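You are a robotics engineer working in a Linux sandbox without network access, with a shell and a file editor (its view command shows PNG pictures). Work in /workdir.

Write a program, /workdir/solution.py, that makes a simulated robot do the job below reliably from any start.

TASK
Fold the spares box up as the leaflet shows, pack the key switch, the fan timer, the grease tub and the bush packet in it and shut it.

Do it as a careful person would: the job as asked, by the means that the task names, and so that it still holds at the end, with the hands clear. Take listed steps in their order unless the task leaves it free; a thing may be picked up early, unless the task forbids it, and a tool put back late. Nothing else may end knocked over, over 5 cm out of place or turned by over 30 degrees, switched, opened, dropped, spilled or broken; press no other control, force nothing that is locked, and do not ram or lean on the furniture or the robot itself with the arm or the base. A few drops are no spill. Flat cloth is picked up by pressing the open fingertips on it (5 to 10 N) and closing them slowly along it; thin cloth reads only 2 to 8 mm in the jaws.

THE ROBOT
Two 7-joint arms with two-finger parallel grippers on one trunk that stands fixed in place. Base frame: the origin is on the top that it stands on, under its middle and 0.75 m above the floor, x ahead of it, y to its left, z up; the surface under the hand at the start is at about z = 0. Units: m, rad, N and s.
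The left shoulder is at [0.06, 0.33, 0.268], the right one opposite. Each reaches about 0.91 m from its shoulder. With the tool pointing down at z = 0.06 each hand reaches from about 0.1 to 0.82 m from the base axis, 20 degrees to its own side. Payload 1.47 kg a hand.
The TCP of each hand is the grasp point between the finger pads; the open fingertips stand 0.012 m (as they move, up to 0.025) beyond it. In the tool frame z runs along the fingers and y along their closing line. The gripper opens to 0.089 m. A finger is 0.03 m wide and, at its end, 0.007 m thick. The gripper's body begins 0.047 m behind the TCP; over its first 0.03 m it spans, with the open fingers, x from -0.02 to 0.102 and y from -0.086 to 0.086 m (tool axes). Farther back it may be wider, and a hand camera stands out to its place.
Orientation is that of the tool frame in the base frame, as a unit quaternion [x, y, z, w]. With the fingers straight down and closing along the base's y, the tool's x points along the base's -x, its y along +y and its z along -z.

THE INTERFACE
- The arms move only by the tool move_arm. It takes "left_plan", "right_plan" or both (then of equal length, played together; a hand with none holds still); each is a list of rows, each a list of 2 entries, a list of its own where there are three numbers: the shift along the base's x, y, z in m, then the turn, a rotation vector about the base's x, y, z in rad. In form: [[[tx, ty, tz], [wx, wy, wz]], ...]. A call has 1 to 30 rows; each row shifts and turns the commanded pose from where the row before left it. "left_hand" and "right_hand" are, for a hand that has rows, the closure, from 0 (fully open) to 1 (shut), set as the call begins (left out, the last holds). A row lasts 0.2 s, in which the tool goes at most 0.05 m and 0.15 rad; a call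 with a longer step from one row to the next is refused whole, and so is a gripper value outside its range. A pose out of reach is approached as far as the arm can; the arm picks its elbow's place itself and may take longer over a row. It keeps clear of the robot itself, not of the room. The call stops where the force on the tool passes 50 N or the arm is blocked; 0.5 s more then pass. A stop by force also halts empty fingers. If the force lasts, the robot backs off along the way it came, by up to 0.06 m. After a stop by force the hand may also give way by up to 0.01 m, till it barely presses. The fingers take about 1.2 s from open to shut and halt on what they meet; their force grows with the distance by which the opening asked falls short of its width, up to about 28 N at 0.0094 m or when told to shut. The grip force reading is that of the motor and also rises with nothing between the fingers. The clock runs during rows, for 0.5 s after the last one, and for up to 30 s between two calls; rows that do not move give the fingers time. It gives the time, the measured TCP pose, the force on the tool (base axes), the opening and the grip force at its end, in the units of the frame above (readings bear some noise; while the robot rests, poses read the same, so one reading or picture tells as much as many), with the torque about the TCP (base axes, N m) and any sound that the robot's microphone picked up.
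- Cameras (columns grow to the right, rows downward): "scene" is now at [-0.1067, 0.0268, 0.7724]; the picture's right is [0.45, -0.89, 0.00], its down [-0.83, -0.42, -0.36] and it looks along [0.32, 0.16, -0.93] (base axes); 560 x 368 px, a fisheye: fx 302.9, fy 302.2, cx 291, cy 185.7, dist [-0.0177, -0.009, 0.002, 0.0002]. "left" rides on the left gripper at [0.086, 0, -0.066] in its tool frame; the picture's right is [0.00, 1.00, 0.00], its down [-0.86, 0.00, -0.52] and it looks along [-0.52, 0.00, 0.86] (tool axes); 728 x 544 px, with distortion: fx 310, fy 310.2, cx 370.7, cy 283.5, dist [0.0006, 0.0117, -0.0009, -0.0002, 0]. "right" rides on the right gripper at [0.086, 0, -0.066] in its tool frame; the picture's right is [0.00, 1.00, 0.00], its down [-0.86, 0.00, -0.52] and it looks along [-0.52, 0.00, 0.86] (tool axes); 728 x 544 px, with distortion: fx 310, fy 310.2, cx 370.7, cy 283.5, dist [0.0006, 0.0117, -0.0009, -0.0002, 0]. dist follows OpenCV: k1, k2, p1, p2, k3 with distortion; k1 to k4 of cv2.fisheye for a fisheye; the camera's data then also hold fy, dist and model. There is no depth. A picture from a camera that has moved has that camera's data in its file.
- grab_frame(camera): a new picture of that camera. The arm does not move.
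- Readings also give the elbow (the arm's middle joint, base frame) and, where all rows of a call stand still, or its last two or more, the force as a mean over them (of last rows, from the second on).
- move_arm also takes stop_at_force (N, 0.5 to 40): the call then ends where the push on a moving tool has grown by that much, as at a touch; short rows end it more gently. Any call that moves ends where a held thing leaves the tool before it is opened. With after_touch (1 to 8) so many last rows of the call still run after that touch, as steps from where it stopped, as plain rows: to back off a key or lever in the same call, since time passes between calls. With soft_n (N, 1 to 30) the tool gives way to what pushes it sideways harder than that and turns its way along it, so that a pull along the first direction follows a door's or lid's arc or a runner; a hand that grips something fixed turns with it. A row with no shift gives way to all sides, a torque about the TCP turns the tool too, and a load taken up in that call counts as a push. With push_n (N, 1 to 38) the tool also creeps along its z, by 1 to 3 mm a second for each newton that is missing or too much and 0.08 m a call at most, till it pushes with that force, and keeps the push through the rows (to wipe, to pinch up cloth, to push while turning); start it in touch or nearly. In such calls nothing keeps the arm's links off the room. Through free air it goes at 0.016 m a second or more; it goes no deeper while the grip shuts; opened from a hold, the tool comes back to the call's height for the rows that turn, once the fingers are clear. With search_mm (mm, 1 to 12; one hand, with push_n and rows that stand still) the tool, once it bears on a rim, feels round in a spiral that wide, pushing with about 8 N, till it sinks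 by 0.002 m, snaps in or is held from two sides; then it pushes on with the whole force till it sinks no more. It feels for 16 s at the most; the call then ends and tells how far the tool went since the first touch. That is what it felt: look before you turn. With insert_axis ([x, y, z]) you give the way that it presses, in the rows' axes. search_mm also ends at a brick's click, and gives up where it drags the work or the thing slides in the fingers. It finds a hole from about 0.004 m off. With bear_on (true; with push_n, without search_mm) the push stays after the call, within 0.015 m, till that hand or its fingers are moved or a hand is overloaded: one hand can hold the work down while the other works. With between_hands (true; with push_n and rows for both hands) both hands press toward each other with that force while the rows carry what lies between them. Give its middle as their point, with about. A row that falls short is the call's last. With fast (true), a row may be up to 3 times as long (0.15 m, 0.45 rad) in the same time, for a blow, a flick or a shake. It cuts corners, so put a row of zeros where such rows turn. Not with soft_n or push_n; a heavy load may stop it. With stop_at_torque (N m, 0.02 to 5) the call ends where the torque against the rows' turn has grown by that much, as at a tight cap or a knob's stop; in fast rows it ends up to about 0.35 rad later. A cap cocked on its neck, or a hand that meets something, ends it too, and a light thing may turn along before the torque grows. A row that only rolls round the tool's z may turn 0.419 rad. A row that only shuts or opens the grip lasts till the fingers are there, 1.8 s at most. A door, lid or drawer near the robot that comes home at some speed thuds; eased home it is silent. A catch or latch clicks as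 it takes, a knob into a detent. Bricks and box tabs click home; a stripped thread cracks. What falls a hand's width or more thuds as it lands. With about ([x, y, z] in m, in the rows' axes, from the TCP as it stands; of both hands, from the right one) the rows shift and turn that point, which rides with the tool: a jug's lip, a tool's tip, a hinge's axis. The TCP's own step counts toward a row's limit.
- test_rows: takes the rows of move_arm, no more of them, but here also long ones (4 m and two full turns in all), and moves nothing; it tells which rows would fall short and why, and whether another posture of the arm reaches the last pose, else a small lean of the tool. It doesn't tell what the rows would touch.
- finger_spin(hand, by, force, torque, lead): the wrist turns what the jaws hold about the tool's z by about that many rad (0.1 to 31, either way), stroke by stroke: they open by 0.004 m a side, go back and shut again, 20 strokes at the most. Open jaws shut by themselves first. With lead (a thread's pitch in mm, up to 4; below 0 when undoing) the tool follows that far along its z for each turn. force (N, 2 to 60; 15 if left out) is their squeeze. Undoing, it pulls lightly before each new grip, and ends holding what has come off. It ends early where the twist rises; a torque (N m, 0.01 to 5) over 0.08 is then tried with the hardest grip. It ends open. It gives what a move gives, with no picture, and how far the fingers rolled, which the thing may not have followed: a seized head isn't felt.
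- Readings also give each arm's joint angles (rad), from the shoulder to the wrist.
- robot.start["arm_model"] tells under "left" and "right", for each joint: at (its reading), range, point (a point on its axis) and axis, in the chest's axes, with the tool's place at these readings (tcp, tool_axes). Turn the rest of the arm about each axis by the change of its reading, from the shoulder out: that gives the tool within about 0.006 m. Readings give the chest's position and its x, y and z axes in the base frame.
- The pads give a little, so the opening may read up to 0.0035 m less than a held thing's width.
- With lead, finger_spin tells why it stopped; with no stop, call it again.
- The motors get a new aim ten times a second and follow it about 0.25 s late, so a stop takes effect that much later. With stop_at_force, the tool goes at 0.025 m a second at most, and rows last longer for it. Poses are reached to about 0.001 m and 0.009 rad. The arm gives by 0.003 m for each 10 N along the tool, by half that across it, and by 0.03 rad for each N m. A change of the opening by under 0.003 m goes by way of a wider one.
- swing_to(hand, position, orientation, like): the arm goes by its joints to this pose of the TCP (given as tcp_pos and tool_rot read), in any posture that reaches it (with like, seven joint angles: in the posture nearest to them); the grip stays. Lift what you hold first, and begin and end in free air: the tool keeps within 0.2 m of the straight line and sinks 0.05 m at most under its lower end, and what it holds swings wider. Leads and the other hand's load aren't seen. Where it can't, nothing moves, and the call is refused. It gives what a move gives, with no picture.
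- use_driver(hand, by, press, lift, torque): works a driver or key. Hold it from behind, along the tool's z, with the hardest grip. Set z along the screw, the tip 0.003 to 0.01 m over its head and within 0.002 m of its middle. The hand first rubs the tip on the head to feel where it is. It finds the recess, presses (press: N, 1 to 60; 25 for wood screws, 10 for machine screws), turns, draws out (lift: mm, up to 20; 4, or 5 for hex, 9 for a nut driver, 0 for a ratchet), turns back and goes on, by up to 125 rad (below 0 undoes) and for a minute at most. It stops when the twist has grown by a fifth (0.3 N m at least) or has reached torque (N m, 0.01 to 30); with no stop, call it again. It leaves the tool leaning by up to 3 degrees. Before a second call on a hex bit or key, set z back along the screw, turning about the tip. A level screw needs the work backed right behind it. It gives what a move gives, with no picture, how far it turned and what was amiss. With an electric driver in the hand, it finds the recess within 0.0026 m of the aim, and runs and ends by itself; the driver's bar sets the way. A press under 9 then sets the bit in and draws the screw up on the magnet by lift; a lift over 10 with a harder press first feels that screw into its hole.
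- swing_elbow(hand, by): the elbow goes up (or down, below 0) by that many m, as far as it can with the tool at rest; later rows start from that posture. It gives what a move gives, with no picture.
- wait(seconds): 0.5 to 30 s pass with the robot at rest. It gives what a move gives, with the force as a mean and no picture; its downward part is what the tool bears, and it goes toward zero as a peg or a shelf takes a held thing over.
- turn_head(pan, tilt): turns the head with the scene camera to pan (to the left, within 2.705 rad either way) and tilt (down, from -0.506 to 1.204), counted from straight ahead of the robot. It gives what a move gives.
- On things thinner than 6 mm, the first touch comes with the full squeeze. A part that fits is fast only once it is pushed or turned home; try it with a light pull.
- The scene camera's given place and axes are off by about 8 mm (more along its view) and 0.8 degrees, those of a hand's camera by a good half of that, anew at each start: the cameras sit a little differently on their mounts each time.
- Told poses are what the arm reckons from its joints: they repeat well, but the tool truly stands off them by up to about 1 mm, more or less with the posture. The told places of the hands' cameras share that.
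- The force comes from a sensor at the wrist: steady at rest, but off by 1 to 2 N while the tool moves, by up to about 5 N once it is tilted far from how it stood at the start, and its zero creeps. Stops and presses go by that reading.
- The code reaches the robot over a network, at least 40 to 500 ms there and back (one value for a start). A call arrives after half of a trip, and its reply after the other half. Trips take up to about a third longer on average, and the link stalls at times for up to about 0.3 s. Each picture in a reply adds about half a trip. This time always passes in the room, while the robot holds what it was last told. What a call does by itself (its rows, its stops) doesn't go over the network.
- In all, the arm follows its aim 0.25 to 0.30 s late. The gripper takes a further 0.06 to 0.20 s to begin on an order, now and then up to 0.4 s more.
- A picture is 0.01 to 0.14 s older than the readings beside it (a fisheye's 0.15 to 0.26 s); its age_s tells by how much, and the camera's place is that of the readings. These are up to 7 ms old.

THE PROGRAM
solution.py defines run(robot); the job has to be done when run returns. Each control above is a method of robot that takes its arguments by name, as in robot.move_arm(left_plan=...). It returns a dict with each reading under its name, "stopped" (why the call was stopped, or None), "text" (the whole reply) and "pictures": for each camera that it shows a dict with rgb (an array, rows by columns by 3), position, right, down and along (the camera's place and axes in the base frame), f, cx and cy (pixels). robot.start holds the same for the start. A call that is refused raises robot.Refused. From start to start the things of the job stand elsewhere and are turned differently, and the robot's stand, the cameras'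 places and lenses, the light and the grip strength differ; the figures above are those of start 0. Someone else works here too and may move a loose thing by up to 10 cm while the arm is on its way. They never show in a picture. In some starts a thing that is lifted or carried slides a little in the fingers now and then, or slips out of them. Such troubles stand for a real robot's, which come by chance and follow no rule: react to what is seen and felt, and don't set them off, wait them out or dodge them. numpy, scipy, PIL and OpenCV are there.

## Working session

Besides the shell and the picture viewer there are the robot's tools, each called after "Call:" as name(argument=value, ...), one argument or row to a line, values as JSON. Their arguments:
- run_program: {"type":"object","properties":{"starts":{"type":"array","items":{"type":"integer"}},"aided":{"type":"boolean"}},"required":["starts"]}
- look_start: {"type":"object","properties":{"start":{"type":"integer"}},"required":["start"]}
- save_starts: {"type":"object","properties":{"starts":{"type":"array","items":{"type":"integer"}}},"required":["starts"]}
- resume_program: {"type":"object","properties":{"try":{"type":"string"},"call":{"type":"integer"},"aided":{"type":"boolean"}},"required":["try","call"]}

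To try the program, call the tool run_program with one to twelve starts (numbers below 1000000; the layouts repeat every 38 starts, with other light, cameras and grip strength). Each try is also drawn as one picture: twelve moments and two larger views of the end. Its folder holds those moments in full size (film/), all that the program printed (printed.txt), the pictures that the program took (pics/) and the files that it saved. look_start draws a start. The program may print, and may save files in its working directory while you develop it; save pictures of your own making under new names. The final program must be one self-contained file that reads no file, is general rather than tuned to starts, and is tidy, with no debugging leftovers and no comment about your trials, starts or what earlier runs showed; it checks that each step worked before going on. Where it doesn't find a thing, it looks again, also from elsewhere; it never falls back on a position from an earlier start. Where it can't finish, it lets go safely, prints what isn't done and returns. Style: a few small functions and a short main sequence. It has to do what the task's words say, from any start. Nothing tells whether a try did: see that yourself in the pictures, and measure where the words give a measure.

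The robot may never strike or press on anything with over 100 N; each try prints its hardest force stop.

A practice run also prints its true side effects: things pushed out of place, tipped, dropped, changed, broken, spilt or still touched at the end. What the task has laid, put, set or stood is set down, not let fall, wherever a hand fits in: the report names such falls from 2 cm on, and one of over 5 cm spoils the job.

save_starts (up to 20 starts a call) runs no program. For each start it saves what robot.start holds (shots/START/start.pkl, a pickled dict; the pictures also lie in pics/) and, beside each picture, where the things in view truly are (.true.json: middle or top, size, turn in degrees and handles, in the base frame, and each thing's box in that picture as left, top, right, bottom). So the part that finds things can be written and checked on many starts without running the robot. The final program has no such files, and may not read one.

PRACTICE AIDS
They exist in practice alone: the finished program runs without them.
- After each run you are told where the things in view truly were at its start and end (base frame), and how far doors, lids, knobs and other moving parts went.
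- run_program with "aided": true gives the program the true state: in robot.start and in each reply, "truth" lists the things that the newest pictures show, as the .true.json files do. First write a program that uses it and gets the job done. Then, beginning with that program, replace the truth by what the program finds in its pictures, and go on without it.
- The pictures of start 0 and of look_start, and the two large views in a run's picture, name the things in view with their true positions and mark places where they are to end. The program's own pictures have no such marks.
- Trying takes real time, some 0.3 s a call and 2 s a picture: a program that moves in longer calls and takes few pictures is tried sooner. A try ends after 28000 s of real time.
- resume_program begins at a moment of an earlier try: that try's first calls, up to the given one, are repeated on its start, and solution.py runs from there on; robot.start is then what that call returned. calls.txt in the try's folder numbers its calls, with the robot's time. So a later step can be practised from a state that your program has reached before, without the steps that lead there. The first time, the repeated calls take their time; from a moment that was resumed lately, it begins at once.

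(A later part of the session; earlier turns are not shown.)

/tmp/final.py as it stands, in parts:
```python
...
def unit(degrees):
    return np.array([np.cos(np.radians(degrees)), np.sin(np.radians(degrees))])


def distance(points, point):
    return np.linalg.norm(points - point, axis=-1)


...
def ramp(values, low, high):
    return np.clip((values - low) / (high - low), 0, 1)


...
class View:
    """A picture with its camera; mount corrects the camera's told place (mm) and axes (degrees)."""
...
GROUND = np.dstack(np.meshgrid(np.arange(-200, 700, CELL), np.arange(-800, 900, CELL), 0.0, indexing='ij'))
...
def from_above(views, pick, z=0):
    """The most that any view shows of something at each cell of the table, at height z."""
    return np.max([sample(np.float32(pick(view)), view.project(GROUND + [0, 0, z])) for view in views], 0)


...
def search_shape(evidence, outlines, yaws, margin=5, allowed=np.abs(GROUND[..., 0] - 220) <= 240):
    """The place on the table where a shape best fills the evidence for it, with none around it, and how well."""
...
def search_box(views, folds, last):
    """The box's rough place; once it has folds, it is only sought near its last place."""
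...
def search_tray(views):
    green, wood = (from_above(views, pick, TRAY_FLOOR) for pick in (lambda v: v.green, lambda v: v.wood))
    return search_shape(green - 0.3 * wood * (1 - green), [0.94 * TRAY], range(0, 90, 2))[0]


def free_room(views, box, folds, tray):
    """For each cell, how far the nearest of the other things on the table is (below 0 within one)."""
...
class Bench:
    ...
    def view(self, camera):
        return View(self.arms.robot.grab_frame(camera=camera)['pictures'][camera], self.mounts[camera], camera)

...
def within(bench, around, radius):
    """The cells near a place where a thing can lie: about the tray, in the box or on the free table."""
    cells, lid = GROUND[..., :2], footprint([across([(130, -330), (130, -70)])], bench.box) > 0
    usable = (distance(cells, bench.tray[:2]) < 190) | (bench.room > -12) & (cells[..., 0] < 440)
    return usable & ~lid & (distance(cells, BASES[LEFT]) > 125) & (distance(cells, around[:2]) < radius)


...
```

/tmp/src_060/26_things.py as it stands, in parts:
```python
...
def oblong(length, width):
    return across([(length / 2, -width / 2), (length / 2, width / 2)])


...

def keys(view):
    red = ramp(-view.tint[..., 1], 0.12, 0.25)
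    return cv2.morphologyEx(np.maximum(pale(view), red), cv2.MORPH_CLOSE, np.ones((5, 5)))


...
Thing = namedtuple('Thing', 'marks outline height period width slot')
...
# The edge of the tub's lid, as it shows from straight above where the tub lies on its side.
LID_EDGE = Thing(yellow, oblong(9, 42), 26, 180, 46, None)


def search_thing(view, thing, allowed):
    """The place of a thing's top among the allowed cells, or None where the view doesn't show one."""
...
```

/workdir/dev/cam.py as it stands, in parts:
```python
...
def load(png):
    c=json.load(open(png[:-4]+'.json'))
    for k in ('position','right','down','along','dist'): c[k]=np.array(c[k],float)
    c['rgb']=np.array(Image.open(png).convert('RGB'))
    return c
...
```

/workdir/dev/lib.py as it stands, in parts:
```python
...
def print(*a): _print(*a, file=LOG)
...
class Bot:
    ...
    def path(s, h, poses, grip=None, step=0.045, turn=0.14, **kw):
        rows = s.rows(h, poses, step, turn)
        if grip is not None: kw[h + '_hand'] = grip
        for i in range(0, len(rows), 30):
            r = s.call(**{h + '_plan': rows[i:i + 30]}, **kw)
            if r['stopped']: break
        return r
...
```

View /tmp/m1043.png

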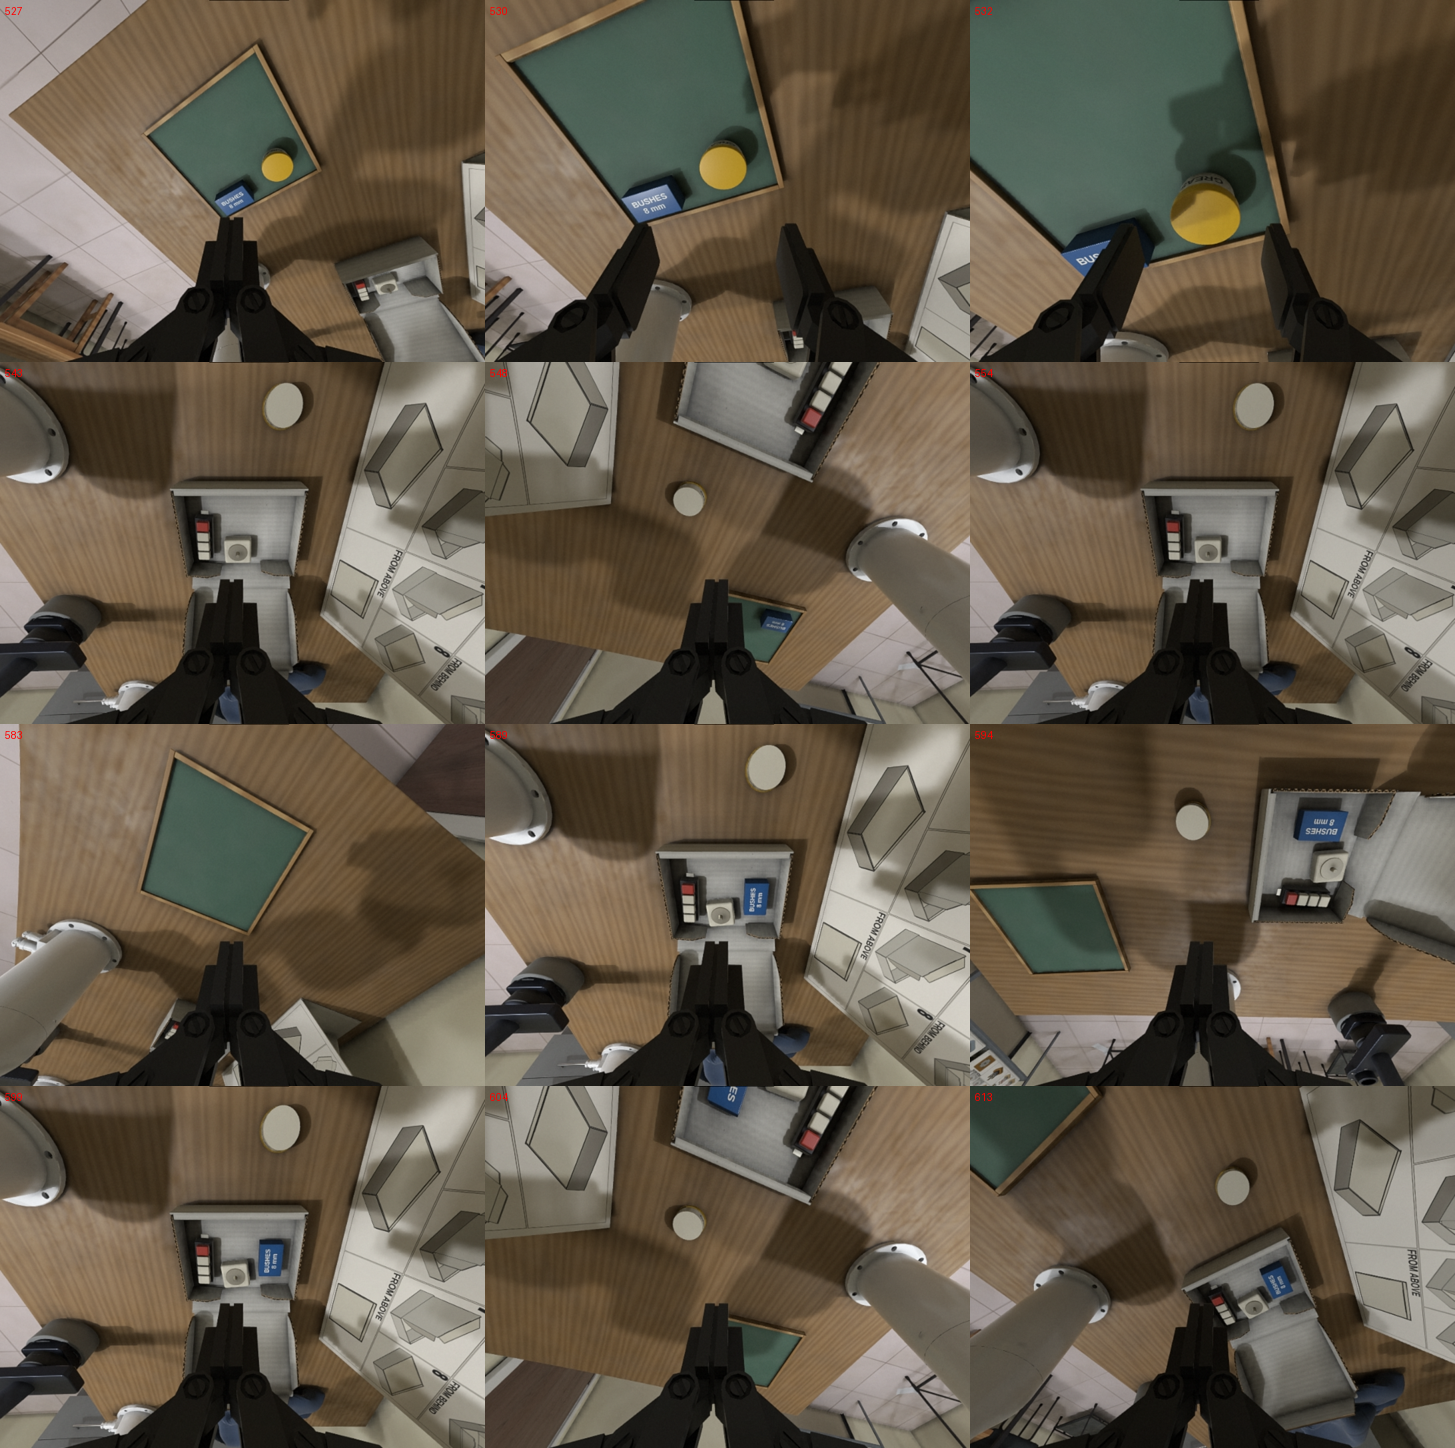

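```bash
cd /workdir; cat src/40_pack.py; cat src/90_main.py
```

```text
# Packing

def grip_on(found, azimuth, z):
    return np.array([*found[:2], z, azimuth, *lean_off(LEFT, found[:2])])


def grip_azimuths(found, period):
    """The ways in which the left hand can take a thing; first those with room for its camera and level jaws."""
    def cost(azimuth):
        room = distance(np.array([*BASES.values(), (0, 0)]), found[:2] + 100 * unit(azimuth)).min()
        return max(200 - room, 0) + abs(azimuth - 90) / 10 + abs(lean_off(LEFT, found[:2]) @ unit(azimuth + 90))

    azimuths, bearing = np.arange(found[2] % period - 180, 180, period), np.clip(heading(LEFT, found[:2]), -100, 100)
    return sorted(azimuths[(np.abs(azimuths) < 130) & (np.abs(azimuths - bearing) < 155)], key=cost)


def on_tray(bench, spot):
    return np.abs(turned(spot[:2] - bench.tray[:2], -bench.tray[2])).max() < 100


def within(bench, around, radius):
    """The cells near a place where a thing can lie: about the tray, in the box or on the free table."""
    cells, lid = GROUND[..., :2], footprint([across([(130, -330), (130, -70)])], bench.box) > 0
    usable = (distance(cells, bench.tray[:2]) < 190) | (bench.room > -12) & (cells[..., 0] < 440)
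    return usable & ~lid & (distance(cells, BASES[LEFT]) > 125) & (distance(cells, around[:2]) < radius)


def find_thing(bench, thing, around, tries):
    """Looks for a thing near a place, from another side at each try."""
    bearing = heading(LEFT, around[:2])
    spot = BASES[LEFT] + max(distance(around[:2], BASES[LEFT]) + 40, 240) * unit(bearing)
    azimuth = min(bearing + (0, -70, 60)[tries % 3], 120)
    bench.arms.hover({LEFT: np.array([min(spot[0], 380), spot[1], HIGH, azimuth, 0, 0]),
                      RIGHT: bench.pose((20, -290), HIGH, -90)})
    return search_thing(bench.view(LEFT), thing, within(bench, around, 230))


def reach_for(bench, thing, found, tries):
    """Brings the left hand down over a thing, looking again on the way; gives the pose to grip it in."""
    for look in range(4):
        if found is None:
            break
        azimuths = grip_azimuths(found, thing.period)
        above = grip_on(found, azimuths[(tries + 1) // 2 % len(azimuths)], 130)
        bench.arms.travel({LEFT: above}, z=130, width=thing.width + (22, 9)[tries % 2])
        found = search_thing(bench.view(LEFT), thing, within(bench, found, 150))
        if found is None:
            break
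        twist = (found[2] - above[3] + thing.period / 2) % thing.period - thing.period / 2
        shift = distance(found[:2], above[:2])
        if shift < 20 and abs(twist) < 20:
            bench.arms.move(LEFT, grip_on(found, above[3] + twist, 54))
            if still_there(bench.view(LEFT), thing, found) or look > 1 and shift < 6:
                return grip_on(found, above[3] + twist, 6 + (TRAY_FLOOR if on_tray(bench, found) else CARD))
    return None


def holds(arms):
    return 15 < arms.width(LEFT) < 60


def take(arms, grip):
    """Grips a thing from above and lifts it; tells whether it is in the jaws."""
    opening = arms.width(LEFT)
    arms.touch(LEFT, grip + [0, 0, np.hypot(*grip[4:]) / 4, 0, 0, 0], force=4, step=5)
    log('down', grip, arms.pose(LEFT)[2], arms.force(LEFT))
    if arms.pose(LEFT)[2] < grip[2] + 8:
        arms.move(LEFT, *[arms.aim[LEFT]] * 5, width=0)
        log('grip', arms.width(LEFT), arms.force(LEFT))
        if holds(arms):
            arms.move(LEFT, arms.raised(LEFT, CARRY), step=15)
            return holds(arms)
        let_go(arms, LEFT, opening)
    return False


def lower(arms, pose):
    """Carries what the left hand holds over the pose and lowers it; tells whether it came to stand there."""
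    way = np.linspace(arms.aim[LEFT], [*pose[:2], CARRY, *pose[3:]], 7)[1:]
    arrived = arms.move(LEFT, *[kept_off(LEFT, point) for point in way[:-1]], way[-1], step=30)
    log('carried', arms.width(LEFT), arms.force(LEFT), arms.pose(LEFT))
    if arrived and holds(arms):
        arms.touch(LEFT, pose - [0, 0, 9, 0, 0, 0], force=4, step=5)
        log('set', arms.pose(LEFT)[2] - pose[2], arms.width(LEFT), arms.force(LEFT))
    return holds(arms) and arms.pose(LEFT)[2] < pose[2] + 12


def make_way(bench, grip):
    """Draws the box away from a thing that lies so near to its wall that the fingers have no room."""
    gap = np.max(np.abs(turned(grip[:2] - bench.box[:2], -bench.box[2])) - (88, 73))
    if 0 < gap < 50 and not on_tray(bench, grip):
        room = np.minimum(bench.room, distance(GROUND[..., :2], grip[:2]) - 55)
        draw_box(bench, best_place(room, WALLED, bench.box[:2]), z=36)


def crosswise(spot):
    """The azimuth that is square to the left arm's reach at a place."""
    bearing = heading(LEFT, spot[:2])
    return bearing - np.copysign(90, bearing)


def lying_tub(bench, found):
    """Looks straight down on the tub; where it lies on its side, gives its middle and the way that its lid faces."""
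    azimuth = crosswise(found)
    bench.arms.hover({LEFT: np.array([*(found[:2] - 86 * unit(azimuth)), 160, azimuth, 0, 0])})
    view = bench.view(LEFT)
    edge = search_thing(view, LID_EDGE, within(bench, found, 60))
    if edge is None:
        return None
    body = from_above([view], pale, TRAY_FLOOR + LID_EDGE.height)
    middles = [np.array([*(edge[:2] - 11 * unit(facing)), facing]) for facing in edge[2] + np.array([0, 180])]
    return max(middles, key=lambda middle: body[distance(GROUND[..., :2], middle[:2]) < 10].mean())


def right_tub(bench, tub):
    """Takes a lying tub by its round wall and tips it back onto its bottom, on the tray."""
    arms, azimuth, aside = bench.arms, grip_azimuths(tub, 180)[0], crosswise(bench.tray)
    grip = grip_on(tub, azimuth, 14 + TRAY_FLOOR * on_tray(bench, tub)) + [0, 0, 0, 0, *(15 * unit(tub[2]))]
    truly('grease tub', grip)
    arms.travel({LEFT: grip + [0, 0, 46, 0, 0, 0]}, z=130, width=68)
    if take(arms, grip):
        lower(arms, np.array([*bench.tray[:2], 26, aside, *(-28 * (unit(tub[2]) @ unit(azimuth)) * unit(aside))]))
        bench.lost['grease tub'] = arms.pose(LEFT)
        let_go(arms, LEFT, 68)
    else:
        make_way(bench, grip)


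def put_in(bench, name, grip):
    """Puts a thing in its place in the box, and else puts it back; tells whether it is packed."""
    arms = bench.arms
    if not take(arms, grip):
        make_way(bench, grip)
        return False
    packed = lower(arms, bench.pose(THINGS[name].slot, CARD + 6, 90, (0, grip[4:] @ unit(grip[3]))))
    if not packed and holds(arms):
        arms.lift(LEFT, CARRY)
        lower(arms, grip)
    bench.lost[name] = arms.pose(LEFT)
    let_go(arms, LEFT, arms.width(LEFT) + 8)
    return packed


def pack(bench, name, tries):
    """Makes one try at finding and packing a thing; tells whether it is packed."""
    mark(bench, name)
    thing, packed = THINGS[name], False
    found = find_thing(bench, thing, bench.tray if tries % 4 == 2 else bench.lost.get(name, bench.tray), tries)
    tub = lying_tub(bench, found) if name == 'grease tub' and name in bench.lost and found is not None else None
    if tub is None:
        grip = reach_for(bench, thing, found, tries)
        truly(name, grip)
        packed = grip is not None and put_in(bench, name, grip)
    elif tries > 1:
        right_tub(bench, tub)
    bench.arms.lift(LEFT, HIGH)
    bench.look()
    truly(name, bench.pose(thing.slot, 0, 90))
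    return packed


def pack_things(bench):
    """Packs the things in turn; one that is hemmed in waits till the others are gone."""
    rest = list(THINGS)
    for first in range(0, 8, 2):
        rest = [name for name in rest if not any(attempt(bench, pack, name, first + more) for more in (0, 1))]
    if rest:
        raise Unfinished('the ' + ' and the '.join(rest) + ' could not be packed')


# The job

def fold_box(bench):
    """Folds the walls, creases the wings and the tuck against the table, and raises the lid."""
    for name in ('far side', 'near side'):
        fold(bench, name, fold_side, 87, 82)
    for name in ('near back ear', 'far back ear', 'far front ear', 'near front ear'):
        fold(bench, name, fold_ear, 91, 86)
    fold_front(bench)
    fold(bench, 'far wing', fold_wing, 86, 84)
    fold(bench, 'tuck', fold_tuck, 79, 66)
    fold(bench, 'near wing', fold_wing, 86, 83.5)
    fold(bench, 'back wall', lift_lid, 20, 15, ['lid'])
    fold(bench, 'back wall', raise_back, 44, 30)


def shut_box(bench):
    fold(bench, 'lid', shut_lid, 92, 172, ['back wall'])


def run(robot):
    bench = Bench(Arms(robot))
    steps = {'lay the blank ready': prepare, 'fold the box': fold_box, 'pack it': pack_things, 'shut it': shut_box}
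    try:
        for name, step in list(steps.items()):
            step(bench)
            del steps[name]
        log('DONE')
    except (Unfinished, robot.Refused) as trouble:
        log('NOT DONE', trouble)
        bench.arms.withdraw()
        print(f'Stopped, as {trouble}. Not done: {", ".join(steps)}.')
```

```bash
cd /workdir; cat src/20_vision.py src/24_table.py; cat dev/cam.py dev/final.py
```

```text
# Seeing the box

def mirrored(points):
    return [(-x, y) for x, y in points][::-1]


def across(points):
    return points + mirrored(points)


def paired(name, parent, outward, hinge, outline):
    """A panel on the far side of the box and its twin on the near side."""
    return {'far ' + name: (parent.replace('side', 'far side'), outward, hinge, outline),
            'near ' + name: (parent.replace('side', 'near side'), 180 - outward, hinge, mirrored(outline))}


# The blank in the box frame (x away from the robot, y toward the front wall).
# Each panel: what it hangs on, the direction it points in, its hinge's distance and its outline.
PANELS = {
    'base': (None, 0, 0, across([(86.5, -71.5), (86.5, 71.5)])),
    **paired('side', 'base', 0, 86.5, [(86.5, -69), (131, -69), (131, 69), (86.5, 69)]),
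    **paired('front ear', 'side', 90, 68, [(89, 68), (129, 68), (129, 106.5), (119, 126.3), (89, 126.3)]),
    **paired('back ear', 'side', -90, 68, [(89, -120.3), (119, -120.3), (129, -100.5), (129, -68), (89, -68)]),
    'front wall': ('base', 90, 71.5, across([(88, 71.5), (88, 117)])),
    'wall top': ('front wall', 90, 117, across([(88, 117), (84, 124)])),
    'inner wall': ('wall top', 90, 124, across([(83.5, 124), (80.3, 166), (63, 166), (61, 169), (32, 169), (30, 166)])),
    'back wall': ('base', -90, 71.5, across([(88, -117), (88, -71.5)])),
    'lid': ('back wall', -90, 117, across([(82, -249.5), (82, -117)])),
    **paired('wing', 'lid', 0, 82, [(82, -242), (118.4, -228), (118.4, -162), (109, -146), (99, -133), (82, -123)]),
    'tuck': ('lid', -90, 249.5, across([(65.3, -285.5), (76.3, -249.5)])),
}
CARD = 3.0  # the card's thickness
ANGLES = range(1, 100, 8)  # the angles that are tried to measure a fold
MEASURED_WITH = {'back wall': 'lid', 'lid': 'back wall', 'front wall': 'wall top'}


def ramp(values, low, high):
    return np.clip((values - low) / (high - low), 0, 1)


def rim(outline, spacing):
    """Points along an anticlockwise outline, with their outward normals."""
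    points, normals = [], []
    for a, b in zip(np.array(outline), np.roll(outline, -1, 0)):
        length = np.linalg.norm(b - a)
        count = int(length / spacing) + 1
        points += [a + (b - a) * (i + 0.5) / count for i in range(count)]
        normals += [turned((b - a) / length, -90)] * count
    return np.array(points), np.array(normals)


RIMS = {name: rim(panel[3], 4) for name, panel in PANELS.items()}


def panel_frames(box, folds):
    """For each panel the matrix that takes (x, y, off its middle plane, 1) to the base frame."""
    frames = {None: np.eye(4)}
    frames[None][:2, :2], frames[None][:3, 3] = turned(np.eye(2), -box[2]), [*box[:2], CARD / 2]
    for name, (parent, outward, hinge, _) in PANELS.items():
        out, bend = np.append(unit(outward), 0), np.eye(4)
        bend[:3, :3] = cv2.Rodrigues(np.array([out[1], -out[0], 0]) * np.radians(folds.get(name, 0.0)))[0]
        bend[:3, 3] = hinge * (out - bend[:3, :3] @ out)
        frames[name] = frames[parent] @ bend
    return frames


def on_panel(frame, xy, off=0.0):
    return np.asarray(xy, float) @ frame[:3, :2].T + off * frame[:3, 2] + frame[:3, 3]


class View:
    """A picture with its camera; mount corrects the camera's told place (mm) and axes (degrees)."""

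    def __init__(self, picture, mount, name=None):
        self.name, self.camera, self.mount = name, picture, mount
        self.eye = 1000 * np.array(picture['position'])
        self.rgb = cv2.GaussianBlur(picture['rgb'].astype(np.float32), (0, 0), 0.7)
        red, green, blue = np.log(self.rgb + 8).transpose(2, 0, 1)
        tint = np.dstack([red - blue, 2 * green - red - blue])
        self.light = self.rgb.max(2)
        greys = tint[(np.abs(tint).max(2) < 0.25) & (self.light > 90)]
        self.tint = tint - np.median(np.vstack([greys, np.zeros((500, 2), np.float32)]), 0)
        self.colour = np.linalg.norm(self.tint, axis=2)
        self.white = ramp(self.colour, 0.42, 0.22) * ramp(self.light, 40, 60)
        self.wood = ramp(self.tint[..., 0], 0.22, 0.42) * (np.abs(self.tint[..., 1]) < 0.4)
        self.green = ramp(self.tint[..., 1], 0.25, 0.45) * (np.abs(self.tint[..., 0] + 0.25) < 0.45)

    def project(self, points):
        camera, k = self.camera, self.camera['dist']
        axes = cv2.Rodrigues(np.radians(self.mount[3:]))[0] @ [camera['right'], camera['down'], camera['along']]
        x, y, z = np.moveaxis((points - self.eye) @ axes.T + self.mount[:3], -1, 0)
        if camera['model'] == 'fisheye':
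            angle = np.arctan2(np.hypot(x, y), z)
            scale = angle * np.polyval([*k[::-1], 1], angle ** 2) / (np.hypot(x, y) + 1e-9)
            x, y = x * scale, y * scale
        else:
            x, y = np.clip([x, y] / np.maximum(z, 1), -2, 2)
            r2 = x * x + y * y
            scale = np.polyval([k[4], k[1], k[0], 1], r2) + 2 * (k[2] * y + k[3] * x)
            x, y = x * scale + k[3] * r2, y * scale + k[2] * r2
        return np.stack([camera['f'] * x + camera['cx'], camera['fy'] * y + camera['cy']], -1)

    def cover(self, polygons):
        mask = np.zeros(self.light.shape, np.float32)
        for polygon in polygons:
            cv2.fillPoly(mask, [np.round(16 * self.project(polygon)).astype(np.int32)], 1, shift=4)
        return mask


def sample(image, pixels):
    return cv2.remap(image, np.float32(pixels).reshape(len(pixels), -1, 2), None, cv2.INTER_LINEAR)


def find_edges(view, pixels, normals, reach):
    """Along each normal, the place where white card gives way to a colour, and whether there is one."""
    lines = pixels[:, None] + np.arange(-reach - 3, reach + 4)[:, None] * normals[:, None]
    white, colour, rgb = (sample(image, lines) for image in (view.white, view.colour, view.rgb))
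    rise = colour[:, 5:-1] + colour[:, 6:] - colour[:, :-6] - colour[:, 1:-5]
    score = white[:, :-6] * white[:, 1:-5] * ramp(rise, 0.15, 0.6)
    step = ramp(colour[:, 4:-2] - colour[:, 2:-4], -0.5, 0.5)
    best = np.argmax(score * step * (1 - 0.4 * np.abs(np.linspace(-1, 1, 2 * reach + 1))), 1)
    index = np.arange(len(pixels))
    window = rgb[index[:, None], best[:, None] + np.arange(7)]
    window -= window[:, -1:].copy()
    share = np.einsum('ijk,ik->ij', window, window[:, 0]) / (np.sum(window[:, 0] ** 2, 1)[:, None] + 1)
    offset = best - reach - 3.5 + np.clip(share, 0, 1).sum(1)
    return pixels + offset[:, None] * normals, score[index, best] > 0.3


def match_outline(view, box, folds, reach):
    """Pairs the box's expected silhouette with the picture's edges, but not on faces that the table tints."""
    frames = panel_frames(box, folds)
    faces = {name: CARD / 2 * np.sign((view.eye - frames[name][:3, 3]) @ frames[name][:3, 2]) for name in PANELS}
    outlines = {name: on_panel(frames[name], PANELS[name][3], faces[name]) for name in PANELS}
    tinted = [name for name in PANELS if faces[name] < 0 and frames[name][2, 2] > -0.3]
    cover, matches = view.cover(outlines.values()) + view.cover(map(outlines.get, tinted)), {}
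    for name, (points, outward) in RIMS.items():
        pixels, along, beyond = (view.project(on_panel(frames[name], p, faces[name]))
                                 for p in (points, points + turned(outward, 90), points + outward))
        normals = turned(along - pixels, 90) / (np.linalg.norm(along - pixels, axis=1)[:, None] + 1e-9)
        normals *= np.sign(np.sum(normals * (beyond - pixels), 1))[:, None]
        inside, *outside = sample(cover, pixels[:, None] + np.array([[-3], [3], [6]]) * normals[:, None]).T
        shown = (np.abs(inside - 1) < 0.1) & (sum(outside) < 0.1) & (sample(view.light, pixels)[:, 0] > 35)
        edges, found = find_edges(view, pixels, normals, reach)
        matches[name] = (faces[name], shown, found, edges, normals)
    return matches


def fit_box(views, box, folds, slack):
    """Fits the box's place and folds and, within slack, the mounts; also gives the share of the outline that fits."""
    names, mounts = [name for name in folds if folds[name]], {view.name: view.mount for view in views}
    start = np.concatenate([box, [folds[name] for name in names], *mounts.values()])
    spread = np.array([50, 50, 15] + [4] * len(names) + ([slack] * 3 + [slack / 10] * 3) * len(mounts))

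    def unpack(values):
        fitted = dict(zip(mounts, values[3 + len(names):].reshape(-1, 6)))
        for view in views:
            view.mount = fitted[view.name]
        return values[:3], {**folds, **dict(zip(names, values[3:]))}

    def misses(values):
        frames, gaps = panel_frames(*unpack(values)), []
        for view, matches in zip(views, pairings):
            points = np.vstack([on_panel(frames[name], RIMS[name][0], matches[name][0]) for name in PANELS])
            shown, found, edges, normals = (np.concatenate([m[i] for m in matches.values()]) for i in (1, 2, 3, 4))
            gaps.append(np.where(found, np.sum((edges - view.project(points)) * normals, 1), 99)[shown])
        return np.concatenate(gaps)

    values = start
    for reach in (22, 14, 8, 4, 4):
        pairings = [match_outline(view, *unpack(values), reach) for view in views]
        slopes = np.transpose([misses(values + 0.01 * step) - misses(values) for step in np.diag(spread)]) / 0.01
        for scale in (reach / 2, reach / 4, reach / 5):
            gaps = misses(values)
            weighted = slopes.T / (1 + (gaps / scale) ** 2) ** 2 / 4
            values = values - spread * np.linalg.solve(weighted @ slopes + np.eye(len(spread)),
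                                                       weighted @ gaps + (values - start) / spread)
    gaps = misses(values)
    return *unpack(values), np.sum(np.abs(gaps) < 2) / max(len(gaps), 80)


def brown_lines(view):
    """How much each pixel is part of a thin line that is darker and warmer than what lies on both sides of it."""
    dark = view.light / (cv2.morphologyEx(view.light, cv2.MORPH_CLOSE, np.ones((9, 9))) + 1)
    warm = cv2.morphologyEx(cv2.GaussianBlur(view.tint[..., 0], (0, 0), 0.8), cv2.MORPH_TOPHAT, np.ones((7, 7)))
    return ramp(dark, 0.92, 0.8) + ramp(warm, 0.02, 0.15)


def ear_angle(views, box, folds, name):
    """The angle at which the views show the cut edge along the top of an ear, unless it still sticks out."""
    edge = np.array([point for point, outward in zip(*RIMS[name]) if outward[0] * np.sign(point[0]) > 0.5])
    angles = np.arange(30, 116, 2)
    points = np.array([on_panel(panel_frames(box, {**folds, name: angle})[name], edge) for angle in angles])
    merits = np.prod([1 + sample(brown_lines(view), view.project(points)).sum(1) for view in views], 0)
    return likeliest_folds(views, box, {**folds, name: angles[merits.argmax()]},
                           [{name: angle} for angle in range(-34, 30, 8)])[name]


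def likeliest_folds(views, box, folds, trials):
    """The folds as expected, unless one of the trials suits the views clearly better."""
    def merit(trial):
        matches = [match for view in views for match in match_outline(view, box, trial, 4).values()]
        return sum(np.sum(shown * (2 * found - 1)) for _, shown, found, _, _ in matches)

    trials = [{**folds, **trial} for trial in trials]
    merits = np.array([merit(trial) for trial in trials])
    log('scan', merit(folds), merits if len(merits) < 20 else merits.max())
    return trials[merits.argmax()] if merits.max() > merit(folds) + 10 else folds


# Finding things and free room on the table

CELL = 4.0
GROUND = np.dstack(np.meshgrid(np.arange(-200, 700, CELL), np.arange(-800, 900, CELL), 0.0, indexing='ij'))
TRAY, TRAY_FLOOR = np.array(across([(100, -100), (100, 100)])), 8.0

# Points of the box frame that need free room at each stage of the folding.
BLANK = np.vstack([rim(panel[3], 40)[0] for panel in PANELS.values()])
FLAT_ROOM = np.vstack([BLANK, [(171, -45), (171, 45), (0, 207)]])
SIDED = BLANK[BLANK[:, 0] < 119]
SIDED_ROOM = np.vstack([SIDED, [(140, -110), (140, 110), (-171, -40), (-171, 40), (0, 207)]])
EARED_ROOM = np.vstack([BLANK[np.abs(BLANK[:, 0]) < 119], [(-8, 207), (8, 207)]])
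WALLED = np.vstack([rim(across([(88, -248), (88, 73)]), 25)[0], rim(PANELS['tuck'][3], 40)[0],
                    [(0, 95), (-118, -162), (-118, -228)]])
FAR_WING_ROOM = np.vstack([WALLED, [(118, -162), (118, -228), (155, -178)]])
NEAR_WING_ROOM = np.vstack([WALLED, [(-155, -178), (-25, -325), (100, 0), (100, -175)]])


def from_above(views, pick, z=0):
    """The most that any view shows of something at each cell of the table, at height z."""
    return np.max([sample(np.float32(pick(view)), view.project(GROUND + [0, 0, z])) for view in views], 0)


def box_outlines(folds):
    frames = panel_frames([0, 0, 0], folds)
    return [on_panel(frames[name], panel[3])[:, :2] for name, panel in PANELS.items()]


def footprint(outlines, frame, corner=GROUND[0, 0, :2], shape=GROUND.shape[:2]):
    mask = np.zeros(shape, np.float32)
    for outline in outlines:
        cells = (frame[:2] + turned(outline, frame[2]) - corner) / CELL
        cv2.fillPoly(mask, [np.round(cells[:, ::-1]).astype(np.int32)], 1)
    return mask


def search_shape(evidence, outlines, yaws, margin=5, allowed=np.abs(GROUND[..., 0] - 220) <= 240):
    """The place on the table where a shape best fills the evidence for it, with none around it, and how well."""
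    found = []
    for yaw in yaws:
        shape = footprint(outlines, np.array([0, 0, yaw]), -82 * CELL, (165, 165))
        border = cv2.dilate(shape, np.ones((2 * margin + 1,) * 2)) - shape
        score = cv2.filter2D(evidence, -1, (shape - 2 * border) / shape.sum(), borderType=cv2.BORDER_CONSTANT)
        score[~allowed] = -np.inf
        found.append((score.max(), *GROUND.reshape(-1, 3)[score.argmax(), :2], yaw))
    return np.array(max(found)[1:]), max(found)[0]


def search_box(views, folds, last):
    """The box's rough place; once it has folds, it is only sought near its last place."""
    evidence = np.where(from_above(views, lambda v: v.wood) > 0.5, -1, from_above(views, lambda v: v.white))
    if not folds:
        return search_shape(evidence, box_outlines(folds), range(-180, 180, 3))[0]
    around = distance(GROUND[..., :2], last[:2]) < 130
    return search_shape(evidence, box_outlines(folds), last[2] + np.arange(-45, 46, 3), allowed=around)[0]


def search_tray(views):
    green, wood = (from_above(views, pick, TRAY_FLOOR) for pick in (lambda v: v.green, lambda v: v.wood))
    return search_shape(green - 0.3 * wood * (1 - green), [0.94 * TRAY], range(0, 90, 2))[0]


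def free_room(views, box, folds, tray):
    """For each cell, how far the nearest of the other things on the table is (below 0 within one)."""
    own = cv2.dilate(footprint(box_outlines(folds), box), np.ones((7, 7))) > 0
    coloured = from_above(views, lambda v: (v.colour > 0.3) & (v.wood < 0.1)) > 0.5
    upright = (from_above(views, lambda v: v.white) > 0.5) & (GROUND[..., 0] > 390) & ~own
    taken = (coloured | upright) & (from_above(views, lambda v: v.wood) < 0.95)
    taken = ndimage.binary_closing(ndimage.binary_opening(taken, iterations=2), iterations=6)
    taken |= footprint([0.94 * TRAY], tray) > 0
    return CELL * (ndimage.distance_transform_edt(~taken) - ndimage.distance_transform_edt(taken)) - 12


def spread_out(points, places):
    """Points of the box frame in the base frame, for each of many places of the box."""
    flat = np.asarray(points, float) @ [1, 1j]
    moved = flat * np.exp(1j * np.radians(places[..., 2:])) + places[..., :1] + 1j * places[..., 1:2]
    return np.stack([moved.real, moved.imag], -1)


def clearance(room, points, places):
    cells = np.clip((spread_out(points, places) - GROUND[0, 0, :2]) / CELL + 0.5, 0, np.array(room.shape) - 1)
    return room[cells[..., 0].astype(int), cells[..., 1].astype(int)].min(-1)


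def best_place(room, points, wish):
    """A place with room for these points of the box frame: as near to the wished one as may be."""
    places = np.stack(np.meshgrid(np.arange(240, 380, 5), np.arange(-260, 261, 5), np.arange(-15, 16, 5)), -1)
    places = places.reshape(-1, 3).astype(float)
    cost = 8 * np.maximum(6 - clearance(room, points, places), 0) + np.abs(places - [*wish, 0]) @ [1, 0.5, 3]
    return places[cost.argmin()]


def slide_path(room, start, goal):
    """A short way for the flat blank that keeps it off the other things, as many places."""
    def lay(stops):
        ends = np.concatenate([np.broadcast_to(start, (len(stops), 1, 3)), stops,
                               np.broadcast_to(goal, (len(stops), 1, 3))], 1)
        return np.concatenate([np.linspace(ends[:, i], ends[:, i + 1], 17, axis=1)[:, 1:] for i in range(3)], 1)

    random, best = np.random.default_rng(0), np.linspace(start, goal, 4)[1:3]
    for scatter in (90, 90, 60, 40, 25, 15):
        stops = best + random.normal(size=(400, 2, 3)) * [scatter, scatter, scatter / 3]
        stops[0] = best
        paths = lay(stops)
        steps = np.linalg.norm(np.diff(paths, axis=1, prepend=np.broadcast_to(start, (400, 1, 3))) * [1, 1, 2], axis=2)
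        trouble = np.maximum(20 - clearance(room, BLANK, paths), 0) + np.maximum(120 - paths[..., 0], 0) / 4
        best = stops[np.argmin(np.sum(steps * (1 + (trouble / 8) ** 2), 1))]
    return np.vstack([start, lay(best[None])[0]])
import json, numpy as np, cv2
from PIL import Image
def load(png):
    c=json.load(open(png[:-4]+'.json'))
    for k in ('position','right','down','along','dist'): c[k]=np.array(c[k],float)
    c['rgb']=np.array(Image.open(png).convert('RGB'))
    return c
def project(c,P):
    d=np.asarray(P,float)-c['position']
    x,y,z=d@c['right'],d@c['down'],d@c['along']
    k=c['dist']
    if c['model']=='fisheye':
        r=np.hypot(x,y)+1e-12; t=np.arctan2(r,z); t2=t*t
        s=t*(1+t2*(k[0]+t2*(k[1]+t2*(k[2]+t2*k[3]))))/r
        a,b=x*s,y*s
    else:
        z=np.maximum(z,1e-4)
        x,y=x/z,y/z; r2=x*x+y*y; s=1+r2*(k[0]+r2*(k[1]+r2*k[4]))
        a=x*s+2*k[2]*x*y+k[3]*(r2+2*x*x); b=y*s+k[2]*(r2+2*y*y)+2*k[3]*x*y
    return np.stack([c['f']*a+c['cx'],c['fy']*b+c['cy']],-1)
"""Builds the final solution.py from src/, without the logging calls."""
import ast, glob, re, builtins, sys
text = ''.join(open(f).read() for f in sorted(glob.glob('/workdir/src/*.py')))
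drop = set()
for node in ast.walk(ast.parse(text)):
    if isinstance(node, ast.Expr) and isinstance(node.value, ast.Call) and getattr(node.value.func, 'id', '') in ('log', 'snap', 'mark', 'report', 'truly'):
        drop |= set(range(node.lineno, node.end_lineno + 1))
text = ''.join(l for i, l in enumerate(text.splitlines(True), 1) if i not in drop)
text = text.replace('except (Unfinished, bench.arms.robot.Refused) as trouble:', 'except (Unfinished, bench.arms.robot.Refused):')
tree = ast.parse(text)
loads = {n.id for n in ast.walk(tree) if isinstance(n, ast.Name) and isinstance(n.ctx, ast.Load)} | {n.attr for n in ast.walk(tree) if isinstance(n, ast.Attribute)}
stores = {n.id for n in ast.walk(tree) if isinstance(n, ast.Name) and isinstance(n.ctx, ast.Store)} | {n.name for n in ast.walk(tree) if isinstance(n, (ast.FunctionDef, ast.ClassDef, ast.ExceptHandler))} | {n.arg for n in ast.walk(tree) if isinstance(n, ast.arg)} | {a.asname or a.name for n in ast.walk(tree) if isinstance(n, (ast.Import, ast.ImportFrom)) for a in n.names}
names = {n.id for n in ast.walk(tree) if isinstance(n, ast.Name) and isinstance(n.ctx, ast.Load)}
print('undefined', names - stores - set(dir(builtins)), 'unused', stores - loads - {'_', None, 'run', '__init__'})
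for f in ast.walk(tree):
    if isinstance(f, ast.FunctionDef):
        used = {n.id for n in ast.walk(f) if isinstance(n, ast.Name) and isinstance(n.ctx, ast.Load)}
        un = ({n.id for n in ast.walk(f) if isinstance(n, ast.Name) and isinstance(n.ctx, ast.Store)} | {a.arg for a in f.args.args}) - used - {'_'}
        if un: print(' unused in', f.name, un)
print(len(text.splitlines()), 'lines; longest', max(map(len, text.splitlines())))
open(sys.argv[1] if len(sys.argv) > 1 else '/workdir/solution.py', 'w').write(text)
```

```bash
cd /workdir; cat src/28_bench.py; grep -n "def attempt" -A22 src/*.py; ls src dev; cat dev/mk.sh
```

```text
# Keeping track of the box

class Bench:
    """What the robot knows: the box's place and folds, the free room, and how its cameras sit."""

    def __init__(self, arms):
        self.arms, self.box, self.folds, self.tray, self.room, self.lost = arms, None, {}, None, None, {}
        self.mounts = {camera: np.zeros(6) for camera in (LEFT, RIGHT, 'scene')}

    def view(self, camera):
        return View(self.arms.robot.grab_frame(camera=camera)['pictures'][camera], self.mounts[camera], camera)

    def pose(self, xy, z, azimuth, lean=(0, 0)):
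        return place(self.box, xy, z, azimuth, lean)

    def leaning(self, hand, spots, lean=(0, 0), toward=None, least=NEAREST):
        """Adds to the lean till the wrist is far enough from its own base at these spots of the box frame."""
        away = np.array(spots) - turned(BASES[hand] - self.box[:2], -self.box[2])
        toward = away.mean(0) if toward is None else np.array(toward) * np.sign(away.mean(0) @ toward)
        leans = lean + np.arange(28)[:, None] * toward / np.linalg.norm(toward)
        wrists = away + WRIST * np.sin(np.radians(leans))[:, None]
        return leans[np.minimum(np.linalg.norm(wrists, axis=2).min(1), least).argmax()]

    def survey(self):
        """Looks over the whole table from several places."""
        arms, views = self.arms, []
        arms.play({hand: [arms.raised(hand, HIGH), np.array([min(pose[0], 320), pose[1], HIGH, *pose[3:]])]
                   for hand, pose in arms.aim.items()}, width=0)
        arms.reply.update(arms.robot.turn_head(pan=0.0, tilt=1.2))
        for x, y, azimuth in ((280, 260, -150), (330, 340, 0), (300, 120, 0)):
            arms.hover({RIGHT: np.array([x, -y, HIGH, -azimuth, 0, 0]), LEFT: np.array([x, y, HIGH, azimuth, 0, 0])},
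                       by_joints=not views)
            views += [self.view(camera) for camera in (LEFT, RIGHT, 'scene')[:2 + (y > 300)]]
        self.box, self.tray = search_box(views, self.folds, self.box), search_tray(views)
        self.room = free_room([view for view in views if view.camera['model'] != 'fisheye'],
                              self.box, self.folds, self.tray)
        log('survey', self.box, true_box(), self.tray)

    def update(self, views, name='', slack=1):
        """Takes the box's place, and the named fold, from the views; tells whether the box could be made out."""
        states = [{name: angle} for angle in ANGLES]
        if name in MEASURED_WITH:
            states = [{**state, MEASURED_WITH[name]: angle} for state in states for angle in ANGLES]

        def fit(guess):
            box, folds, quality = fit_box(views, guess, self.folds, slack)
            if name.endswith(' ear'):
                folds[name] = ear_angle(views, box, folds, name)
            elif name:
                box, folds, quality = fit_box(views, box, likeliest_folds(views, box, folds, states), slack / 2)
            report(self, box, folds, quality)
            return box, folds, quality

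        fits = [fit(self.box)]
        if fits[0][2] < 0.75:
            fits.append(fit(search_box(views, self.folds, self.box)))
        box, folds, quality = max(fits, key=lambda found: found[2])
        if quality > 0.6:
            self.box = box
            self.folds.update({part: folds.get(part, 0) for part in states[0] if part})
        return quality > 0.6

    def glance(self):
        """Finds the flat blank from where the hands are, even with a camera that is not yet calibrated."""
        return any(self.update([self.view(hand)], slack=3) for hand in (RIGHT, LEFT))

    def look(self, name=''):
        """Looks at the box with both hands from above, and measures the named fold."""
        for _ in range(3):
            self.arms.hover({LEFT: self.pose((0, 55), HIGH, 90), RIGHT: self.pose((0, -155), HIGH, -90)})
            if self.update([self.view(LEFT), self.view(RIGHT)], name):
                return
            self.survey()
        raise Unfinished('the box cannot be made out')

    def calibrate(self, hand):
        """Finds how the hand's camera sits from views of the flat blank from all round."""
        side, views = 1 if hand == LEFT else -1, []
        for azimuth in (90, -30, -150):
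            self.arms.hover({OTHER[hand]: self.pose((20, -50 - 240 * side), HIGH, -90 * side),
                             hand: self.pose((max(10, 305 - self.box[0]), -50 + 30 * side), 190, azimuth * side)})
            views.append(self.view(hand))
        box, _, quality = fit_box(views, self.box, {}, slack=3)
        log('calibrate', hand, views[0].mount * [1, 1, 1, 10, 10, 10], box, true_box(), 100 * quality)
        if quality > 0.6:
            self.box, self.mounts[hand] = box, views[0].mount
        return quality > 0.6
src/30_ops.py:480:def attempt(bench, action, *details):
src/30_ops.py-481-    """Gives what the action gives; where it is broken off, the hands let go and rise."""
src/30_ops.py-482-    try:
src/30_ops.py-483-        return action(bench, *details)
src/30_ops.py-484-    except (Unfinished, bench.arms.robot.Refused) as trouble:
src/30_ops.py-485-        log('  > broken off:', trouble)
src/30_ops.py-486-        bench.arms.withdraw()
src/30_ops.py-487-
src/30_ops.py-488-
src/30_ops.py-489-def fold(bench, name, action, rest, least, parts=()):
src/30_ops.py-490-    """Does one fold and measures it; does it again, harder, till its angle (with the parts') is at least so large."""
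src/30_ops.py-491-    for effort in range(4):
src/30_ops.py-492-        mark(bench, name)
src/30_ops.py-493-        attempt(bench, action, name, effort)
src/30_ops.py-494-        bench.folds[name] = rest
src/30_ops.py-495-        bench.look(name)
src/30_ops.py-496-        if sum(bench.folds[part] for part in (name, *parts)) >= least:
src/30_ops.py-497-            return
src/30_ops.py-498-    raise Unfinished(f'the {name} could not be folded')
dev:
cam.py
dry.py
e1.py
e10.py
e11.py
e12.py
e13.py
e14.py
e15.py
e16.py
e17.py
e18.py
e19.py
e2.py
e20.py
e3.py
e4.py
e5.py
e6.py
e7.py
e8.py
e9.py
e90.py
ears.py
final.py
fk.py
kin.py
layouts.py
lib.py
mk.sh
mont.py
moved.py
pins.py
probe_data.py
raw.py
room.py
shim.py
sum.sh
t_fit.py
t_plan.py
t_room.py
t_survey.py
t_things.py
topview.py
vt.py

src:
10_motion.py
20_vision.py
24_table.py
26_things.py
28_bench.py
30_ops.py
40_pack.py
90_main.py
#!/bin/bash
# mk.sh            : whole program with logging
# mk.sh eN TRY CALL: dev/eN.py defines go(bench); resumes from the state marked at CALL of TRY
cd /workdir; cat src/*.py dev/shim.py > solution.py
if [ -z "$1" ]; then printf '\n_run = run\ndef run(robot):\n    _run(Spy(robot))\n' >> solution.py
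elif [ -z "$2" ]; then cat dev/$1.py >> solution.py; printf '\ndef run(robot):\n    go(Bench(Arms(Spy(robot))))\n' >> solution.py
else cat dev/$1.py >> solution.py; printf '\ndef run(robot):\n    go(restored(robot, %s, "%s"))\n' ${4:-$3} "$(cat runs/$2/state_$3.txt)" >> solution.py; fi
python3 -c "import ast;ast.parse(open('solution.py').read())"
```

```bash
cd /workdir; python3 - <<'E'
import re
p='src/26_things.py'; s=open(p).read()
s=s.replace("""LID_EDGE = Thing(yellow, oblong(9, 42), 26, 180, 46, None)
""","""LID_EDGE = Thing(yellow, oblong(9, 42), 26, 180, 46, None)
# The tub's bottom, as it shows where the tub stands on its lid.
TUB_BOTTOM = Thing(plain, 18 * unit(np.arange(0, 360, 15)).T, 21, 30, 46, None)
""")
s=s.replace('''def keys(view):''','''def plain(view):
    return ramp(view.colour, 0.32, 0.2) * ramp(view.light, 50, 70)


def keys(view):''')
open(p,'w').write(s)
E
python3 dev/final.py /tmp/cand.py
cat > /tmp/t_up.py <<'E'
import sys, glob, numpy as np
sys.path[:0]=['/tmp','/workdir/dev']
import cand as S
from cam import load
d='/workdir/runs/061_start1043/pics/'
V=lambda k:S.View(load(d+k+'.png'),np.zeros(6),k[4:])
views=[V(k) for k in ('007_left','008_right','013_left','014_right','015_scene','021_left','022_right')]
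class B: pass
b=B(); b.box=S.search_box(views,{},None); b.tray=S.search_tray(views)
b.room=S.free_room([v for v in views if v.camera['model']!='fisheye'],b.box,{},b.tray)
b.box=np.array([352,199,0.])
print(b.tray)
for marks in (S.pale,S.plain):
  for r in (17,19,21):
    th=S.TUB_BOTTOM._replace(marks=marks,outline=r*S.unit(np.arange(0,360,15)).T)
    out=[]
    for k in ('543','548','583','594','604','613','622','633'):
        v=V(k+'_left'); ev=S.from_above([v],th.marks,S.TRAY_FLOOR+th.height)
        al=S.within(b,np.array([380,380]),230)
        f,m=S.search_shape(ev,[th.outline],range(0,30,5),2,al)
        f2,m2=S.search_shape(ev,[th.outline],range(0,30,5),2,al&(S.distance(S.GROUND[...,:2],np.array([400,361]))>40))
        out.append(f'{k}:({f[0]:.0f},{f[1]:.0f}) {m:.2f} / ({f2[0]:.0f},{f2[1]:.0f}) {m2:.2f}')
    print(marks.__name__,r,*out,sep='\n   ')
E
python3 /tmp/t_up.py; grep -l "carried" runs/*/printed.txt | wc -l; for f in runs/0[45]*/printed.txt runs/060*/printed.txt; do awk -v f=$f '/^(==|>>|#)/{} /key switch|fan timer|grease tub|bush packet/{n=$0} /carried/{ if ($2+0<15 || $2+0>60) print f, n, $0}' $f; done | cut -c1-220 | head -30
```

```text
undefined set() unused {'TUB_BOTTOM'}
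1346 lines; longest 120
[208. 596.   8.]
pale
   17
   543:(388,360) 0.59 / (280,188) 0.33
   548:(408,364) 0.44 / (300,188) 0.31
   583:(360,356) 0.25 / (360,356) 0.25
   594:(400,372) 0.57 / (292,192) 0.35
   604:(408,364) 0.46 / (300,192) 0.32
   613:(392,368) 0.53 / (424,176) 0.32
   622:(428,232) 0.22 / (428,232) 0.22
   633:(408,364) 0.48 / (300,192) 0.38
pale
   19
   543:(388,360) 0.83 / (276,180) 0.25
   548:(408,364) 0.84 / (296,184) 0.44
   583:(360,360) 0.21 / (360,360) 0.21
   594:(400,372) 0.87 / (292,188) 0.35
   604:(408,364) 0.84 / (300,184) 0.41
   613:(392,368) 0.81 / (412,256) 0.29
   622:(388,364) 0.44 / (428,236) 0.20
   633:(408,364) 0.86 / (300,188) 0.41
pale
   21
   543:(388,360) 0.85 / (332,168) 0.30
   548:(408,364) 0.90 / (240,236) 0.49
   583:(360,360) 0.23 / (360,360) 0.23
   594:(400,372) 0.86 / (344,176) 0.65
   604:(408,364) 0.90 / (240,236) 0.46
   613:(392,364) 0.83 / (332,172) 0.39
   622:(388,368) 0.51 / (424,232) 0.24
   633:(408,364) 0.89 / (240,236) 0.47
plain
   17
   543:(388,360) 0.39 / (276,188) 0.26
   548:(300,188) 0.32 / (300,188) 0.32
   583:(288,172) 0.15 / (288,172) 0.15
   594:(400,372) 0.37 / (292,192) 0.31
   604:(300,192) 0.39 / (300,192) 0.39
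   613:(392,364) 0.44 / (424,176) 0.26
   622:(392,364) 0.08 / (280,544) 0.01
   633:(300,188) 0.42 / (300,188) 0.42
plain
   19
   543:(388,360) 0.82 / (192,388) 0.12
   548:(408,364) 0.64 / (296,184) 0.35
   583:(292,168) 0.10 / (292,168) 0.10
   594:(400,372) 0.80 / (292,196) 0.22
   604:(408,364) 0.63 / (300,184) 0.33
   613:(392,364) 0.77 / (424,180) 0.21
   622:(388,364) 0.36 / (424,196) 0.09
   633:(408,364) 0.65 / (300,188) 0.39
plain
   21
   543:(388,360) 0.89 / (176,384) 0.17
   548:(408,364) 0.88 / (296,184) 0.35
   583:(264,240) 0.32 / (264,240) 0.32
   594:(400,372) 0.88 / (420,264) 0.23
   604:(408,364) 0.87 / (300,184) 0.34
   613:(392,364) 0.85 / (412,260) 0.25
   622:(388,368) 0.51 / (424,200) 0.30
   633:(408,364) 0.86 / (300,184) 0.36
0
```

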